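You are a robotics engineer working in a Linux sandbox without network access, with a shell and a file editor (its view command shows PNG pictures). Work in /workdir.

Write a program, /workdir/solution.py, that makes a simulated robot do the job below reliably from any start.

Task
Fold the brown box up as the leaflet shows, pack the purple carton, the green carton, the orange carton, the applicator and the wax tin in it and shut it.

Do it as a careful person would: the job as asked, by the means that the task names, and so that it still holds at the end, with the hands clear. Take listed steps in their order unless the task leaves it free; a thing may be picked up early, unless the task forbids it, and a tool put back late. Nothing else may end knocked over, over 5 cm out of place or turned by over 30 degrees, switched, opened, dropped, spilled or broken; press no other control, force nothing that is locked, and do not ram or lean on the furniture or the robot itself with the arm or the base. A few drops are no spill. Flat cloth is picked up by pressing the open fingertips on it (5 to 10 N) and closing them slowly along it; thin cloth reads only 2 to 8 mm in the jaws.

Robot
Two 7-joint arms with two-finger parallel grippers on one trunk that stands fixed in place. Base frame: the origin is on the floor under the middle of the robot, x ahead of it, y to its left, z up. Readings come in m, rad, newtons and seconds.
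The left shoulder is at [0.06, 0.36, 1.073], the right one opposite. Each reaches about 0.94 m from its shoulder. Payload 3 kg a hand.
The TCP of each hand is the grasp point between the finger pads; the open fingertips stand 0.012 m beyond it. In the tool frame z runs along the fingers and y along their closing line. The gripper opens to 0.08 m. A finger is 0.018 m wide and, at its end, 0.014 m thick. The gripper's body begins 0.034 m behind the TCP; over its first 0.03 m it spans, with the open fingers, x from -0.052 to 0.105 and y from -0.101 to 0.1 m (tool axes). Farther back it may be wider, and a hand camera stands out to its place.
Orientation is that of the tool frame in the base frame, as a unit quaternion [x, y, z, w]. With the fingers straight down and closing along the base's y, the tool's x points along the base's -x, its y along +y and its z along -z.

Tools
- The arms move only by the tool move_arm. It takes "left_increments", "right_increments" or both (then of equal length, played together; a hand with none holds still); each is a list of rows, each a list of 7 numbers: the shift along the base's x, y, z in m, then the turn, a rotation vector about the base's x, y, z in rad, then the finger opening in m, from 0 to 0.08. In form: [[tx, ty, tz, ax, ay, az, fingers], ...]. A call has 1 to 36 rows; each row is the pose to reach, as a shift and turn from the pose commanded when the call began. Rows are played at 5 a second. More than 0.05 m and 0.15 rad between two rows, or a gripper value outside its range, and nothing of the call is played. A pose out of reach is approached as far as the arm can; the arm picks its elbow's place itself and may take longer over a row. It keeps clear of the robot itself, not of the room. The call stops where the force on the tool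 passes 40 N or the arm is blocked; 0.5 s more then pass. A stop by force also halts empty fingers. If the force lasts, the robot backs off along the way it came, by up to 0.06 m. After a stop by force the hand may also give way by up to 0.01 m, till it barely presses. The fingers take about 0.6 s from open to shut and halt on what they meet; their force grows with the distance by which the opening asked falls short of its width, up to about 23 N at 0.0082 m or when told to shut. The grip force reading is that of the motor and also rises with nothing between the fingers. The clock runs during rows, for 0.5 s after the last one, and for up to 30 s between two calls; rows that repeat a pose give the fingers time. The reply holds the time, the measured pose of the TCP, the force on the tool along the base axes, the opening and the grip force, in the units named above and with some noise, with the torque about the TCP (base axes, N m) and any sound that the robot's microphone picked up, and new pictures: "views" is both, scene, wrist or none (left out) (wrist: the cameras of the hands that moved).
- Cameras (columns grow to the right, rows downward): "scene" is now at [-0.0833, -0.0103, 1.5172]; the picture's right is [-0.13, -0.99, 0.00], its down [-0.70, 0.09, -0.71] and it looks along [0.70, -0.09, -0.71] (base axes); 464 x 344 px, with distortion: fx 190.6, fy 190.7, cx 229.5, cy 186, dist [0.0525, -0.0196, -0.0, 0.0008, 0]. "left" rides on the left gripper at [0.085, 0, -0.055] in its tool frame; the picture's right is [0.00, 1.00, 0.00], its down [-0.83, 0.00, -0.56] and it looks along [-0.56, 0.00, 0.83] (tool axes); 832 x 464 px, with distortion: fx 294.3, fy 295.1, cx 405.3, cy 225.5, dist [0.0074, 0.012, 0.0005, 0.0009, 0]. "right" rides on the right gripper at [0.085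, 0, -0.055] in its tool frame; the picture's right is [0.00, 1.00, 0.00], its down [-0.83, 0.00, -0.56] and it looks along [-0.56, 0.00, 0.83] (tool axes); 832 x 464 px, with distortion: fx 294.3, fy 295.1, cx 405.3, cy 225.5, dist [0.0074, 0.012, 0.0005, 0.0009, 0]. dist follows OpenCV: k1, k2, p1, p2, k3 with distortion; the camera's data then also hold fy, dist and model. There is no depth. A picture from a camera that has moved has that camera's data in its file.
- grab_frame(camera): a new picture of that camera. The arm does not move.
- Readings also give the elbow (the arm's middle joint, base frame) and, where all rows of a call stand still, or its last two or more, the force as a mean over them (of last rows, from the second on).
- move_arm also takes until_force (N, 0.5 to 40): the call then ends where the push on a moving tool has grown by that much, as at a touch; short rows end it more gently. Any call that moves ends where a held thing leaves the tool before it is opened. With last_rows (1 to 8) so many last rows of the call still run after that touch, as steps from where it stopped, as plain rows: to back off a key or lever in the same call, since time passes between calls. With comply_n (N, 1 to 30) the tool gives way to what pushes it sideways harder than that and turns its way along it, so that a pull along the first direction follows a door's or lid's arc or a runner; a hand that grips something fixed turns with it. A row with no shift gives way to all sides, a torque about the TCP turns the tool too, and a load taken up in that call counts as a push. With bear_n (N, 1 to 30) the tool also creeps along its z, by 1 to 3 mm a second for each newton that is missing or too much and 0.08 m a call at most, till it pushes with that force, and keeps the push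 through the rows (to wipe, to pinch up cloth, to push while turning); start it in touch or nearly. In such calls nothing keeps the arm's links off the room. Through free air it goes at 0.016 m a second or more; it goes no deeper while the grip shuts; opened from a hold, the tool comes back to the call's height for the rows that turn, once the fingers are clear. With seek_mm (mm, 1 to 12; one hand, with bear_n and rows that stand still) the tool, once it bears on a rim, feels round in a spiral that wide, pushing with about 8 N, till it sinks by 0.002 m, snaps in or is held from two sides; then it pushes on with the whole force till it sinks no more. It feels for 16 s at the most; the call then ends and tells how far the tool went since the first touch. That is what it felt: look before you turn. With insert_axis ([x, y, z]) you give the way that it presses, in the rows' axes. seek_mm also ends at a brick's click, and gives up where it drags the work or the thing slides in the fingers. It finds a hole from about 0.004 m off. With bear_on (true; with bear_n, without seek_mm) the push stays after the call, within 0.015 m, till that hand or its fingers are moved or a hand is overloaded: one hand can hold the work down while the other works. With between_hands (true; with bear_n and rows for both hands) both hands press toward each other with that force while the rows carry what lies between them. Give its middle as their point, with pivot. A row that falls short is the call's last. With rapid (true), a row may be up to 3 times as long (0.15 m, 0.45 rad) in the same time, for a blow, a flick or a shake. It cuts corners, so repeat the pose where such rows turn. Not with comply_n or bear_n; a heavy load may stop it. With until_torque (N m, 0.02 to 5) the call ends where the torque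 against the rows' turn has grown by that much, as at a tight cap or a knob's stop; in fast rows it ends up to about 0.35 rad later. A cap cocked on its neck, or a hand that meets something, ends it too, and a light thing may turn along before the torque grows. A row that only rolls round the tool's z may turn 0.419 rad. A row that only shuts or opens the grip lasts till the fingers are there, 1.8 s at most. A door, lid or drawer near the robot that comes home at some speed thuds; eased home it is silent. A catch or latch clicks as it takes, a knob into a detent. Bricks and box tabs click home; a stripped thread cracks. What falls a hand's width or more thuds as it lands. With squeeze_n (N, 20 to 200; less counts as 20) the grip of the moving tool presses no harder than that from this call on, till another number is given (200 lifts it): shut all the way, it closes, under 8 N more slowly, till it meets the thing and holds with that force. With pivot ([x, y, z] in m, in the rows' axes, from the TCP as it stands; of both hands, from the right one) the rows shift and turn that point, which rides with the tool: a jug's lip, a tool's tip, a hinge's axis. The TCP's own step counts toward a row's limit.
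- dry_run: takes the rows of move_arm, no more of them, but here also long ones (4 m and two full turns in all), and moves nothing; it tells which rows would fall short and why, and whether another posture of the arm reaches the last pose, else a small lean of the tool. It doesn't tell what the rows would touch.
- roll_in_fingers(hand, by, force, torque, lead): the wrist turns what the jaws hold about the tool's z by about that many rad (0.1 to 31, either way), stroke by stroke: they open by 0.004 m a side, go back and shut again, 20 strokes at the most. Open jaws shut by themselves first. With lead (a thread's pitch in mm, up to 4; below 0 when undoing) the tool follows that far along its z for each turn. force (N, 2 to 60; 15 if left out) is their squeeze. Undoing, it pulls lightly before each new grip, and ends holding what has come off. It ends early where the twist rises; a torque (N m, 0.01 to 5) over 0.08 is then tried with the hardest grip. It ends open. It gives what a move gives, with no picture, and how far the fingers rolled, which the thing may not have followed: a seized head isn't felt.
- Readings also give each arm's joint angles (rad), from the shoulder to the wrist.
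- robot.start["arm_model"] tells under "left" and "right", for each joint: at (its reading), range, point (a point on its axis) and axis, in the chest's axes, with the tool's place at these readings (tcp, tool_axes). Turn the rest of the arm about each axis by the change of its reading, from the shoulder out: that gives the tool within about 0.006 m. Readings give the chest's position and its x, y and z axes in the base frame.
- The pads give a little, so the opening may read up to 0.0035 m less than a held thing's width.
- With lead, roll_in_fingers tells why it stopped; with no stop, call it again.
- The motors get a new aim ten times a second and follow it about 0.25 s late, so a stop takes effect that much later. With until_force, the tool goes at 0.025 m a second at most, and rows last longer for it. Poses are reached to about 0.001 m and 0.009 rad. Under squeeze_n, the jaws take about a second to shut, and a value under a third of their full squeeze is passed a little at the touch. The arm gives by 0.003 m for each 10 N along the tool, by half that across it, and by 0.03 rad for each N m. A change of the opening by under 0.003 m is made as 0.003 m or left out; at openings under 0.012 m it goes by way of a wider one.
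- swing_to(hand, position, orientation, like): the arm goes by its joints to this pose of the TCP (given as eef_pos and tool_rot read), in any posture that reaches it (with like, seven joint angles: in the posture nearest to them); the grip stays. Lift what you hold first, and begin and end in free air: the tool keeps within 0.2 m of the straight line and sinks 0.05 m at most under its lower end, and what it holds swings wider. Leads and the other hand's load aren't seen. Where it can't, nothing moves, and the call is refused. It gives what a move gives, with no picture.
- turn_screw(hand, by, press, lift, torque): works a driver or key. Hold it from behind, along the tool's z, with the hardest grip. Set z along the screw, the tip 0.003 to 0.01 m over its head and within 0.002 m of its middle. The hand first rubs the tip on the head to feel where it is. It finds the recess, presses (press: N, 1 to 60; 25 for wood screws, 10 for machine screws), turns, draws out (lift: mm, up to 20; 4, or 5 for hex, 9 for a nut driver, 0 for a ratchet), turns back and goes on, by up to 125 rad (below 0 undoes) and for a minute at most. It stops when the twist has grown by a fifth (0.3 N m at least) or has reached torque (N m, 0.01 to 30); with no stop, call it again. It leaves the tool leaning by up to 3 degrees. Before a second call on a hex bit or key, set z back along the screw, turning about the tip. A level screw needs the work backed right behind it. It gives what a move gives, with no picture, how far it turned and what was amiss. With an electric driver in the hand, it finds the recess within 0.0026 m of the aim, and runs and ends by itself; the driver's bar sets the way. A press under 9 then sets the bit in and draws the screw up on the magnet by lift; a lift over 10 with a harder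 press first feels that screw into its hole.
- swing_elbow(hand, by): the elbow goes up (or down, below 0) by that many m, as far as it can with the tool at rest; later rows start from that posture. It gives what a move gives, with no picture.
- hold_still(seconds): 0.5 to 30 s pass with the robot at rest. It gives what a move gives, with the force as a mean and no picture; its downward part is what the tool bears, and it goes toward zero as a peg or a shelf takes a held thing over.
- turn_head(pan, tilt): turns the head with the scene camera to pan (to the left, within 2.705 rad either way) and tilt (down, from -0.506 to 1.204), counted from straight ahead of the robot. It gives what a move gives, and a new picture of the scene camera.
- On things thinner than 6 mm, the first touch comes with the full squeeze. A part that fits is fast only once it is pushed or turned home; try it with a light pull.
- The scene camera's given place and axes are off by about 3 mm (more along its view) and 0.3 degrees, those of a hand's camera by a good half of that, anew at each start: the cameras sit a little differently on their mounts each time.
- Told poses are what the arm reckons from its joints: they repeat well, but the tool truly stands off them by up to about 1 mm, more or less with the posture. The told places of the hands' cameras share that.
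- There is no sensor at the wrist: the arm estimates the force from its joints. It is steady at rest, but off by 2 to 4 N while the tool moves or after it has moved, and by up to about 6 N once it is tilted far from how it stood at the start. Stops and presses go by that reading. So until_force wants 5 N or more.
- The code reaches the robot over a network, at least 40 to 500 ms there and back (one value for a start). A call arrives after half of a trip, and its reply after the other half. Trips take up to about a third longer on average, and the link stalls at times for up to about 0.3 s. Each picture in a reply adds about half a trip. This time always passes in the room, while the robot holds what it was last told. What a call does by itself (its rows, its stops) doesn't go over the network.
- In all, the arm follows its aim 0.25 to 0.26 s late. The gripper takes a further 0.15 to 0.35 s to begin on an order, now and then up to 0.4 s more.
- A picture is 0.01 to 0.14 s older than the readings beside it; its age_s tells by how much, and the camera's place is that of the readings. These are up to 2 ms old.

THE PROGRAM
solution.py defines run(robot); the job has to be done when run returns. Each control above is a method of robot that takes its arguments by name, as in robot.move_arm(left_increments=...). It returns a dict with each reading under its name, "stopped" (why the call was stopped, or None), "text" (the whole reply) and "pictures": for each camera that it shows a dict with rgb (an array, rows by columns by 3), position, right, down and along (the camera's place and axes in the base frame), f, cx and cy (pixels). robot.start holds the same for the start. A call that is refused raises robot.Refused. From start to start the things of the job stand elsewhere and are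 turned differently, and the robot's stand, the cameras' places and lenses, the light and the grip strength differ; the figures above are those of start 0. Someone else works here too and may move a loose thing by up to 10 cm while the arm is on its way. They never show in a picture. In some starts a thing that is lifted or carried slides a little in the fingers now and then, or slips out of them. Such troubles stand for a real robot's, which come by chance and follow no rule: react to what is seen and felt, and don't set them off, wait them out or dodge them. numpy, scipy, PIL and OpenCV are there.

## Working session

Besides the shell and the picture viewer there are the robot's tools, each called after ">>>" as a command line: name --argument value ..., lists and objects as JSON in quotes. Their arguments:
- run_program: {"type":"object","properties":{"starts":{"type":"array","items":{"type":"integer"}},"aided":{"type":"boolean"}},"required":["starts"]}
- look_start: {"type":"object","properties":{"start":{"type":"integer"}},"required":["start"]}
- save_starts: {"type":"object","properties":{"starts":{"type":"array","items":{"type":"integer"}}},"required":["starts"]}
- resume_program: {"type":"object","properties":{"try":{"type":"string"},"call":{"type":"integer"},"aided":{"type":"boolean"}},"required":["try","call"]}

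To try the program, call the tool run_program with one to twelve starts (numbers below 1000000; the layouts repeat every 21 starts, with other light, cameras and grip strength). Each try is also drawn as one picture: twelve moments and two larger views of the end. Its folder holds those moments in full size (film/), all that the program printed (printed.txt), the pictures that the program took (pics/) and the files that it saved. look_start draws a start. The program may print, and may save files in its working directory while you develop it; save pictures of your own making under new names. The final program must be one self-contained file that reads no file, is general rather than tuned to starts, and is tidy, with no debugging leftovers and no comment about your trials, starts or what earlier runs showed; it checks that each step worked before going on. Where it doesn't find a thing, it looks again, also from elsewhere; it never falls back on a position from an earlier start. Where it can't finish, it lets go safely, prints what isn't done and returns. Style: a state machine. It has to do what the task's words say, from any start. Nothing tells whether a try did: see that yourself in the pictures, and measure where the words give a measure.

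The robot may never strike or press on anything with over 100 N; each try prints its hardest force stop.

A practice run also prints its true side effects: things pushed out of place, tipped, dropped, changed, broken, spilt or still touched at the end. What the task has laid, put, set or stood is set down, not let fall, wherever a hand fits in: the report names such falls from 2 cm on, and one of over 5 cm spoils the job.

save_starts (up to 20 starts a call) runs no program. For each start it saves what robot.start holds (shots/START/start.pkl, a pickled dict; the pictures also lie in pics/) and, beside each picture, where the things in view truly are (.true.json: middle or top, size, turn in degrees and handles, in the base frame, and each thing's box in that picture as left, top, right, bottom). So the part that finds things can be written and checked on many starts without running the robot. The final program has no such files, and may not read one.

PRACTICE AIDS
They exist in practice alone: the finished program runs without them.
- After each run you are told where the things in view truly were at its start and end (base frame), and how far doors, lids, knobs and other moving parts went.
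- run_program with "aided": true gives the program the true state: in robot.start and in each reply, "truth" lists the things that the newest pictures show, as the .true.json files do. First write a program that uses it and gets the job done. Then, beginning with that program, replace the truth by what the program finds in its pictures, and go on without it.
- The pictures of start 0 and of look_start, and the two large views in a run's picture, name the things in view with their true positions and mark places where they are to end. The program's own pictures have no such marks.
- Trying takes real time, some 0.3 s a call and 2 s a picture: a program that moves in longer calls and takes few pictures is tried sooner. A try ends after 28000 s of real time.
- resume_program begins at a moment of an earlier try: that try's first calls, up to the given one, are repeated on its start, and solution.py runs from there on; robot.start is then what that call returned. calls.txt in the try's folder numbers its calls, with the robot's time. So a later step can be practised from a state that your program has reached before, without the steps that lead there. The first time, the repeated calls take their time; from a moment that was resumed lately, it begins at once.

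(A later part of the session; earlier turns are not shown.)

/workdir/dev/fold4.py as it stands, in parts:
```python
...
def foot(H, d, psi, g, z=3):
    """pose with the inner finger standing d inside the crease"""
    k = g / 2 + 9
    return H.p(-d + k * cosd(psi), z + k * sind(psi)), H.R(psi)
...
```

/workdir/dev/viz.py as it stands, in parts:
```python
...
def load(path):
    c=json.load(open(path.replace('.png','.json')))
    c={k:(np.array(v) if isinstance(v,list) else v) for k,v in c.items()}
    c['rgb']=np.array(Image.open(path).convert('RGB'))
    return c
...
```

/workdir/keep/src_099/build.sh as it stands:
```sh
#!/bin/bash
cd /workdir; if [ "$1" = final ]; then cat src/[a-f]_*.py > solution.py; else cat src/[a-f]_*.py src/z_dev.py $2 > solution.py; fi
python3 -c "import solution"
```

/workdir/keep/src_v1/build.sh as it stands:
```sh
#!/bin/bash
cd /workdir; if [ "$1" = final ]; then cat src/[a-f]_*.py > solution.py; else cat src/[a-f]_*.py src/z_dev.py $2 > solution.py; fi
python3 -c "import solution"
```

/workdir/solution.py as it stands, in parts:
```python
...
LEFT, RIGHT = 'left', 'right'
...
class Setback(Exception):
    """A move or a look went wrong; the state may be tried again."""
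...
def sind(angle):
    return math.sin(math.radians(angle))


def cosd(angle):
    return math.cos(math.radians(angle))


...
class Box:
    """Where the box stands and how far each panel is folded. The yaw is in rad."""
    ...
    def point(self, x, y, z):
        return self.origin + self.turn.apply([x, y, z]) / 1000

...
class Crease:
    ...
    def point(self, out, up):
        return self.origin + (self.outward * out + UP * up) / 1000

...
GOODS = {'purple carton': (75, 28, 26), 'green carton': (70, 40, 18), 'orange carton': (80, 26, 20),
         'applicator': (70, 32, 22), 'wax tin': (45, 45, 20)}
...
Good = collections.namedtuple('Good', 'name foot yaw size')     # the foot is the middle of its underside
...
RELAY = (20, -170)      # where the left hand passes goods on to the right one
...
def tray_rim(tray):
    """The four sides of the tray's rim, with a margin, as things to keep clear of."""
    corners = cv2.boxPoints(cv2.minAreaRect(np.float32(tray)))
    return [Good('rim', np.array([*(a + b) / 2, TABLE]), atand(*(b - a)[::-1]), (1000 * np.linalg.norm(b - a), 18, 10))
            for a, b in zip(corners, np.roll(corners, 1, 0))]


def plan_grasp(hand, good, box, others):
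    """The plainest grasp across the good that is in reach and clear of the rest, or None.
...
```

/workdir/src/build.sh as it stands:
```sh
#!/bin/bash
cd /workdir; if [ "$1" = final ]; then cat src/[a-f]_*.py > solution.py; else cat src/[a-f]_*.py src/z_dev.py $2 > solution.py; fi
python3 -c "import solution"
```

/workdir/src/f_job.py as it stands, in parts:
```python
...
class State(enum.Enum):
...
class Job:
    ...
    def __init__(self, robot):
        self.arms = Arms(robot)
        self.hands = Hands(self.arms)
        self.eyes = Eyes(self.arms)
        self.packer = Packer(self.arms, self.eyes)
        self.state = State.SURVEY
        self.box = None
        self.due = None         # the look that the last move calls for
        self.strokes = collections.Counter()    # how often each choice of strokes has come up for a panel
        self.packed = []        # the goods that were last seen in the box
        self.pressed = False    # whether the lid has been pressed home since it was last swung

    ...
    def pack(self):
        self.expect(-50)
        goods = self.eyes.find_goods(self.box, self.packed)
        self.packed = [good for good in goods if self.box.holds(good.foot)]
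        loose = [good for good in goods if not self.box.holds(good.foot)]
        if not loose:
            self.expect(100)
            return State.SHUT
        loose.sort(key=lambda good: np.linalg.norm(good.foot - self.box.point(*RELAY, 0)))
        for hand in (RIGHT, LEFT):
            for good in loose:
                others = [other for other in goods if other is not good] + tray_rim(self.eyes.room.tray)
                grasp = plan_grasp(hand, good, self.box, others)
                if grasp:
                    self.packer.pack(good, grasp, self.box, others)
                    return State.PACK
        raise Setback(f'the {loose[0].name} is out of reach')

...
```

View /workdir/runs/100_start20/film.png

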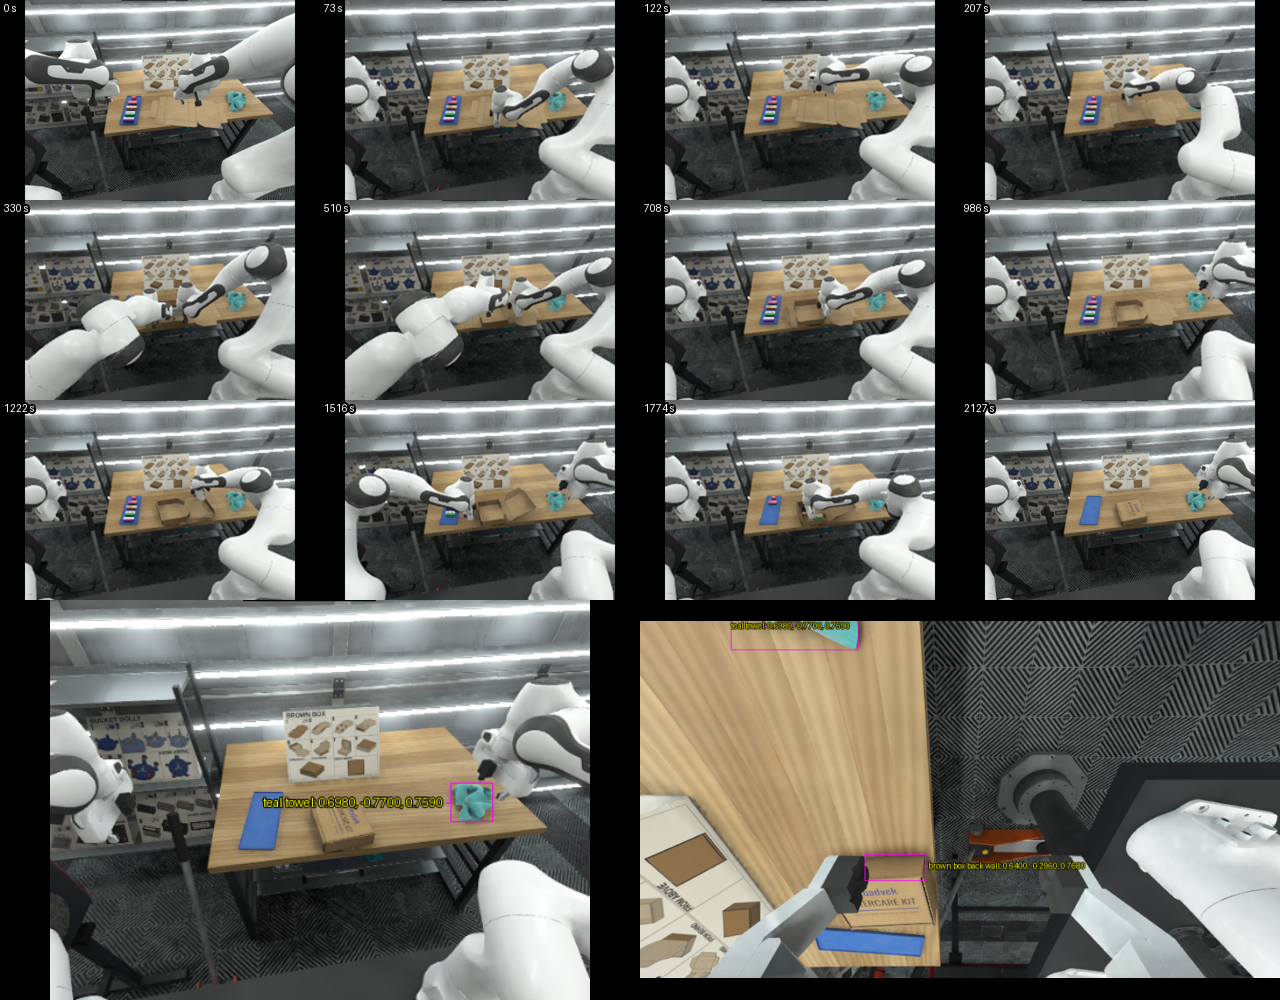

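```bash
cd /workdir; ls shots | head -30; ls shots/0 shots/0/pics; python3 - <<'E'
import json,glob
f=sorted(glob.glob('/workdir/shots/0/pics/*.true.json'))
for g in f:
    d=json.load(open(g)); print(g); print(json.dumps(d)[:1800])
E
grep -n "^GOODS" -A8 src/*.py; grep -n "^Good\b\|^Good =" -A3 src/*.py
```

```text
0
1
10
11
12
13
14
15
16
17
18
19
2
3
4
5
6
7
8
9
shots/0:
pics
start.pkl

shots/0/pics:
000_left.json
000_left.png
000_left.true.json
000_right.json
000_right.png
000_right.true.json
000_scene.json
000_scene.png
000_scene.true.json
/workdir/shots/0/pics/000_left.true.json
{"time_s": 0.0, "things": [{"name": "brown box", "centre": [0.702, -0.223, 0.741], "size": [0.203, 0.183, 0.003], "yaw": 176.0, "tilt": 0, "foot_top_z": [0.74, 0.743], "box": [-56, 100, 171, 246]}, {"name": "purple carton", "centre": [0.873, 0.088, 0.757], "size": [0.075, 0.028, 0.026], "yaw": 68.0, "tilt": 0, "foot_top_z": [0.744, 0.77], "box": [289, 261, 338, 294]}, {"name": "brown box inside", "top": [0.702, -0.224, 0.743], "size": [0.176, 0.146], "yaw": 176.0}, {"name": "green carton", "centre": [0.813, 0.113, 0.753], "size": [0.07, 0.04, 0.018], "yaw": 68.0, "tilt": 0, "foot_top_z": [0.744, 0.762], "box": [298, 230, 348, 267]}, {"name": "orange carton", "centre": [0.753, 0.137, 0.754], "size": [0.08, 0.026, 0.02], "yaw": 68.0, "tilt": 0, "foot_top_z": [0.744, 0.764], "box": [303, 201, 362, 237]}, {"name": "applicator", "centre": [0.699, 0.16, 0.755], "size": [0.07, 0.032, 0.022], "yaw": 68.0, "tilt": 0, "foot_top_z": [0.744, 0.766], "box": [315, 167, 370, 206]}, {"name": "wax tin", "centre": [0.639, 0.184, 0.754], "size": [0.046, 0.044, 0.02], "yaw": 68.0, "tilt": 0, "foot_top_z": [0.744, 0.764], "box": [338, 125, 374, 164]}, {"name": "brown box right side", "centre": [0.574, -0.214,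 0.741], "moves": "turns", "axis": [0.07, 1.0, 0.0], "pivot": [0.601, -0.215, 0.741], "now": 0.0, "shut_open": [90.0, 0.0], "box": [-60, 49, 105, 116]}, {"name": "brown box right front ear", "centre": [0.583, -0.096, 0.741], "handles": [[0.589, -0.074, 0.741]], "moves": "turns", "axis": [1.0, -0.07, 0.0], "pivot": [0.58, -0.126, 0.741], "now": -0.0, "shut_open": [90.0, 0.0], "box": [79, 68, 156, 117]}, {"name": "brown box right back ear", "centre": [0.566, -0.331, 0.741], "handles": [[0.569, -0.354, 0.741]], "moves": "turns", "axis": [-1.0, 0.07, 0.0], "pivot": [0.568, -0.302, 0.741], "
/workdir/shots/0/pics/000_right.true.json
{"time_s": 0.0, "things": [{"name": "brown box", "centre": [0.702, -0.223, 0.741], "size": [0.203, 0.183, 0.003], "yaw": 176.0, "tilt": 0, "foot_top_z": [0.74, 0.743], "box": [324, 187, 461, 299]}, {"name": "purple carton", "centre": [0.873, 0.088, 0.757], "size": [0.075, 0.028, 0.026], "yaw": 68.0, "tilt": 0, "foot_top_z": [0.744, 0.77]}, {"name": "brown box inside", "top": [0.702, -0.224, 0.743], "size": [0.176, 0.146], "yaw": 176.0}, {"name": "green carton", "centre": [0.813, 0.113, 0.753], "size": [0.07, 0.04, 0.018], "yaw": 68.0, "tilt": 0, "foot_top_z": [0.744, 0.762], "box": [561, 289, 616, 322]}, {"name": "orange carton", "centre": [0.753, 0.137, 0.754], "size": [0.08, 0.026, 0.02], "yaw": 68.0, "tilt": 0, "foot_top_z": [0.744, 0.764], "box": [588, 264, 646, 297]}, {"name": "applicator", "centre": [0.699, 0.16, 0.755], "size": [0.07, 0.032, 0.022], "yaw": 68.0, "tilt": 0, "foot_top_z": [0.744, 0.766], "box": [618, 236, 679, 273]}, {"name": "wax tin", "centre": [0.639, 0.184, 0.754], "size": [0.046, 0.044, 0.02], "yaw": 68.0, "tilt": 0, "foot_top_z": [0.744, 0.764], "box": [663, 203, 713, 238]}, {"name": "brown box right side", "centre": [0.574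, -0.214, 0.741], "moves": "turns", "axis": [0.07, 1.0, 0.0], "pivot": [0.601, -0.215, 0.741], "now": 0.0, "shut_open": [90.0, 0.0], "box": [323, 149, 466, 197]}, {"name": "brown box right front ear", "centre": [0.583, -0.096, 0.741], "handles": [[0.589, -0.074, 0.741]], "moves": "turns", "axis": [1.0, -0.07, 0.0], "pivot": [0.58, -0.126, 0.741], "now": -0.0, "shut_open": [90.0, 0.0], "box": [458, 160, 510, 197]}, {"name": "brown box right back ear", "centre": [0.566, -0.331, 0.741], "handles": [[0.569, -0.354, 0.741]], "moves": "turns", "axis": [-1.0, 0.07, 0.0], "pivot": [0.568, -0.302, 0.741], "now": 0.0, "shut_open": [9
/workdir/shots/0/pics/000_scene.true.json
{"time_s": 0.0, "things": [{"name": "brown box", "centre": [0.702, -0.223, 0.741], "size": [0.203, 0.183, 0.003], "yaw": 176.0, "tilt": 0, "foot_top_z": [0.74, 0.743], "box": [232, 171, 268, 196]}, {"name": "purple carton", "centre": [0.873, 0.088, 0.757], "size": [0.075, 0.028, 0.026], "yaw": 68.0, "tilt": 0, "foot_top_z": [0.744, 0.77], "box": [188, 163, 201, 171]}, {"name": "brown box inside", "top": [0.702, -0.224, 0.743], "size": [0.176, 0.146], "yaw": 176.0}, {"name": "green carton", "centre": [0.813, 0.113, 0.753], "size": [0.07, 0.04, 0.018], "yaw": 68.0, "tilt": 0, "foot_top_z": [0.744, 0.762], "box": [184, 170, 198, 177]}, {"name": "orange carton", "centre": [0.753, 0.137, 0.754], "size": [0.08, 0.026, 0.02], "yaw": 68.0, "tilt": 0, "foot_top_z": [0.744, 0.764], "box": [179, 177, 193, 184]}, {"name": "applicator", "centre": [0.699, 0.16, 0.755], "size": [0.07, 0.032, 0.022], "yaw": 68.0, "tilt": 0, "foot_top_z": [0.744, 0.766], "box": [175, 183, 189, 191]}, {"name": "wax tin", "centre": [0.639, 0.184, 0.754], "size": [0.046, 0.044, 0.02], "yaw": 68.0, "tilt": 0, "foot_top_z": [0.744, 0.764], "box": [172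, 192, 181, 200]}, {"name": "brown box right side", "centre": [0.574, -0.214, 0.741], "moves": "turns", "axis": [0.07, 1.0, 0.0], "pivot": [0.601, -0.215, 0.741], "now": 0.0, "shut_open": [90.0, 0.0], "box": [235, 195, 269, 204]}, {"name": "brown box right front ear", "centre": [0.583, -0.096, 0.741], "handles": [[0.589, -0.074, 0.741]], "moves": "turns", "axis": [1.0, -0.07, 0.0], "pivot": [0.58, -0.126, 0.741], "now": -0.0, "shut_open": [90.0, 0.0], "box": [224, 196, 235, 204]}, {"name": "brown box right back ear", "centre": [0.566, -0.331, 0.741], "handles": [[0.569, -0.354, 0.741]], "moves": "turns", "axis": [-1.0, 0.07, 0.0], "pivot": [0.568, -0.302, 0.741]
src/c_eyes.py:327:GOODS = {'purple carton': (75, 28, 26), 'green carton': (70, 40, 18), 'orange carton': (80, 26, 20),
src/c_eyes.py-328-         'applicator': (70, 32, 22), 'wax tin': (45, 45, 20)}
src/c_eyes.py-329-TIN = 'wax tin'
src/c_eyes.py-330-Good = collections.namedtuple('Good', 'name foot yaw size')     # the foot is the middle of its underside
src/c_eyes.py-331-
src/c_eyes.py-332-
src/c_eyes.py-333-def good_corners(name, size):
src/c_eyes.py-334-    """The corners of a good from its foot, mm. Of the tin only the red lid counts."""
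src/c_eyes.py-335-    if name == TIN:
src/c_eyes.py:330:Good = collections.namedtuple('Good', 'name foot yaw size')     # the foot is the middle of its underside
src/c_eyes.py-331-
src/c_eyes.py-332-
src/c_eyes.py-333-def good_corners(name, size):
```

```bash
cd /workdir; cat > tmp/order.py <<'E'
import sys,json,glob; sys.path.insert(0,'/workdir')
from solution import *
box=Box(.64,-.19,math.pi)
for s in range(20):
    T={}
    for g in glob.glob(f'/workdir/shots/{s}/pics/*.true.json'):
        for t in json.load(open(g))['things']: T[t['name']]=t
    if not all(n in T for n in GOODS): print(s,'missing',[n for n in GOODS if n not in T]); continue
    goods=[Good(n,np.array([*T[n]['centre'][:2],.744]),T[n]['yaw'],GOODS[n]) for n in GOODS]
    c=np.mean([g.foot[:2] for g in goods],0); y=goods[0].yaw
    u=np.array([cosd(y),sind(y)]); v=np.array([-u[1],u[0]])
    tray=np.array([c+a*.065*u+b*.16*v for a in(-1,1) for b in (-1,1)])
    box=Box(.64,min(-.19,tray[:,1].min()-.215),math.pi)
    out=[]
    for i,g in enumerate(goods):
        others=goods[i+1:]+tray_rim(tray)
        gr=plan_grasp(RIGHT,g,box,others) or plan_grasp(LEFT,g,box,others)
        out.append('NONE' if not gr else f'{gr.hand[0]}p{gr.pitch}h{gr.height*1000:.0f}o{gr.opening:.0f}')
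    near=sorted(goods,key=lambda g: np.linalg.norm(g.foot-box.point(*RELAY,0)))
    print(s,' '.join(out),'| now:',' '.join(g.name[:3] for g in near), [round(g.foot[0],2) for g in goods])
E
python3 tmp/order.py
```

```text
0 lp25h10o66 lp0h9o54 lp0h9o40 lp0h9o46 lp0h9o59 | now: app ora wax gre pur [np.float64(0.87), np.float64(0.81), np.float64(0.75), np.float64(0.7), np.float64(0.64)]
1 lp0h9o42 lp0h9o54 lp0h9o40 lp0h9o46 lp10h8o59 | now: pur gre ora app wax [np.float64(0.59), np.float64(0.65), np.float64(0.72), np.float64(0.78), np.float64(0.84)]
2 lp0h9o42 lp0h9o54 lp0h9o40 lp0h9o46 lp15h8o59 | now: gre ora pur app wax [np.float64(0.62), np.float64(0.68), np.float64(0.74), np.float64(0.8), np.float64(0.86)]
3 lp5h9o42 lp0h9o54 lp0h9o40 rp0h9o46 rp0h9o59 | now: wax app ora gre pur [np.float64(0.85), np.float64(0.8), np.float64(0.75), np.float64(0.71), np.float64(0.66)]
4 rp0h9o42 rp0h9o54 lp0h9o40 lp0h12o46 lp40h10o59 | now: pur gre ora app wax [np.float64(0.63), np.float64(0.7), np.float64(0.76), np.float64(0.82), np.float64(0.89)]
5 rp0h9o42 rp0h9o54 rp0h9o40 lp0h9o46 lp30h7o59 | now: pur gre ora app wax [np.float64(0.63), np.float64(0.69), np.float64(0.75), np.float64(0.81), np.float64(0.87)]
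6 lp0h9o42 lp0h9o54 lp0h9o40 lp0h9o46 lp0h9o59 | now: wax app ora gre pur [np.float64(0.85), np.float64(0.79), np.float64(0.72), np.float64(0.67), np.float64(0.61)]
7 lp0h12o42 lp0h9o54 lp0h9o40 lp0h9o46 lp0h9o59 | now: ora app gre wax pur [np.float64(0.86), np.float64(0.81), np.float64(0.75), np.float64(0.7), np.float64(0.65)]
8 lp0h9o42 lp0h9o54 lp0h9o40 lp0h9o46 lp40h10o59 | now: pur gre ora app wax [np.float64(0.69), np.float64(0.75), np.float64(0.81), np.float64(0.87), np.float64(0.94)]
9 rp0h9o42 lp0h9o54 lp0h9o40 lp0h9o46 lp10h8o59 | now: pur gre ora app wax [np.float64(0.59), np.float64(0.65), np.float64(0.71), np.float64(0.77), np.float64(0.84)]
10 lp0h9o42 lp0h9o54 lp0h9o40 lp0h12o46 lp40h10o59 | now: pur gre ora app wax [np.float64(0.69), np.float64(0.75), np.float64(0.81), np.float64(0.87), np.float64(0.93)]
11 lp0h9o42 lp0h9o54 lp0h9o40 lp0h9o46 lp5h9o59 | now: gre ora pur app wax [np.float64(0.59), np.float64(0.65), np.float64(0.72), np.float64(0.78), np.float64(0.84)]
12 lp0h9o42 lp0h9o54 lp0h9o40 lp0h9o46 lp0h9o59 | now: gre pur ora app wax [np.float64(0.59), np.float64(0.65), np.float64(0.72), np.float64(0.78), np.float64(0.84)]
13 lp0h9o42 lp0h9o54 lp0h9o40 lp0h9o46 lp0h9o59 | now: ora app gre wax pur [np.float64(0.59), np.float64(0.65), np.float64(0.7), np.float64(0.76), np.float64(0.82)]
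14 lp0h9o42 lp0h9o54 lp0h9o40 lp0h9o46 lp20h8o59 | now: pur gre ora app wax [np.float64(0.62), np.float64(0.69), np.float64(0.75), np.float64(0.81), np.float64(0.88)]
15 rp0h9o42 rp0h9o54 lp0h9o40 lp0h9o46 lp10h8o59 | now: pur gre ora app wax [np.float64(0.59), np.float64(0.65), np.float64(0.72), np.float64(0.78), np.float64(0.84)]
16 lp0h9o42 lp0h9o54 lp0h9o40 lp0h9o46 lp10h8o59 | now: pur gre ora app wax [np.float64(0.59), np.float64(0.66), np.float64(0.72), np.float64(0.78), np.float64(0.84)]
17 lp0h9o42 lp0h9o54 lp0h9o40 lp0h9o46 lp10h8o59 | now: gre pur ora app wax [np.float64(0.59), np.float64(0.65), np.float64(0.72), np.float64(0.78), np.float64(0.84)]
18 lp0h9o42 lp0h9o54 lp0h9o40 lp0h9o46 lp5h9o59 | now: gre pur ora app wax [np.float64(0.58), np.float64(0.64), np.float64(0.71), np.float64(0.77), np.float64(0.83)]
19 lp0h9o42 lp0h9o54 lp0h9o40 lp0h9o46 lp0h9o59 | now: pur gre ora app wax [np.float64(0.59), np.float64(0.64), np.float64(0.7), np.float64(0.74), np.float64(0.8)]
```

```bash
cd /workdir; python3 - <<'E'
p='src/f_job.py'; s=open(p).read()
old=s[s.index("        loose.sort(key=lambda good: np.linalg.norm"):s.index("        raise Setback(f'the {loose[0].name} is out of reach')")]
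new='''        loose.sort(key=lambda good: self.grasps[good.name] // 4)    # as listed, unless one keeps failing
        for good in loose:
            others = [other for other in goods if other is not good] + tray_rim(self.eyes.room.tray)
            grasp = plan_grasp(RIGHT, good, self.box, others) or plan_grasp(LEFT, good, self.box, others)
            if grasp:
                self.grasps[good.name] += 1
                self.packer.pack(good, grasp, self.box, others)
                return State.PACK
'''
s=s.replace(old,new)
s=s.replace('''        self.packed = []        # the goods that were last seen in the box
''','''        self.grasps = collections.Counter()     # how often each good has been reached for
        self.packed = []        # the goods that were last seen in the box
''')
open(p,'w').write(s)
E
src/build.sh final; awk 'length>120' solution.py | wc -l; wc -l solution.py; python3 -m pyflakes solution.py 2>&1 | head; grep -n -i "truth\|open(\|run0\|start [0-9]" solution.py; cp solution.py keep/final_v2.py; rm -rf keep/src_v2; cp -r src keep/src_v2; sed -n '/    def pack(self):/,/    def shut(self)/p' solution.py
```

```text
0
1955 solution.py
python3.13: No module named pyflakes
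    def pack(self):
        self.expect(-50)
        goods = self.eyes.find_goods(self.box, self.packed)
        self.packed = [good for good in goods if self.box.holds(good.foot)]
        loose = [good for good in goods if not self.box.holds(good.foot)]
        if not loose:
            self.expect(100)
            return State.SHUT
        loose.sort(key=lambda good: self.grasps[good.name] // 4)    # as listed, unless one keeps failing
        for good in loose:
            others = [other for other in goods if other is not good] + tray_rim(self.eyes.room.tray)
            grasp = plan_grasp(RIGHT, good, self.box, others) or plan_grasp(LEFT, good, self.box, others)
            if grasp:
                self.grasps[good.name] += 1
                self.packer.pack(good, grasp, self.box, others)
                return State.PACK
        raise Setback(f'the {loose[0].name} is out of reach')

    def shut(self):
```

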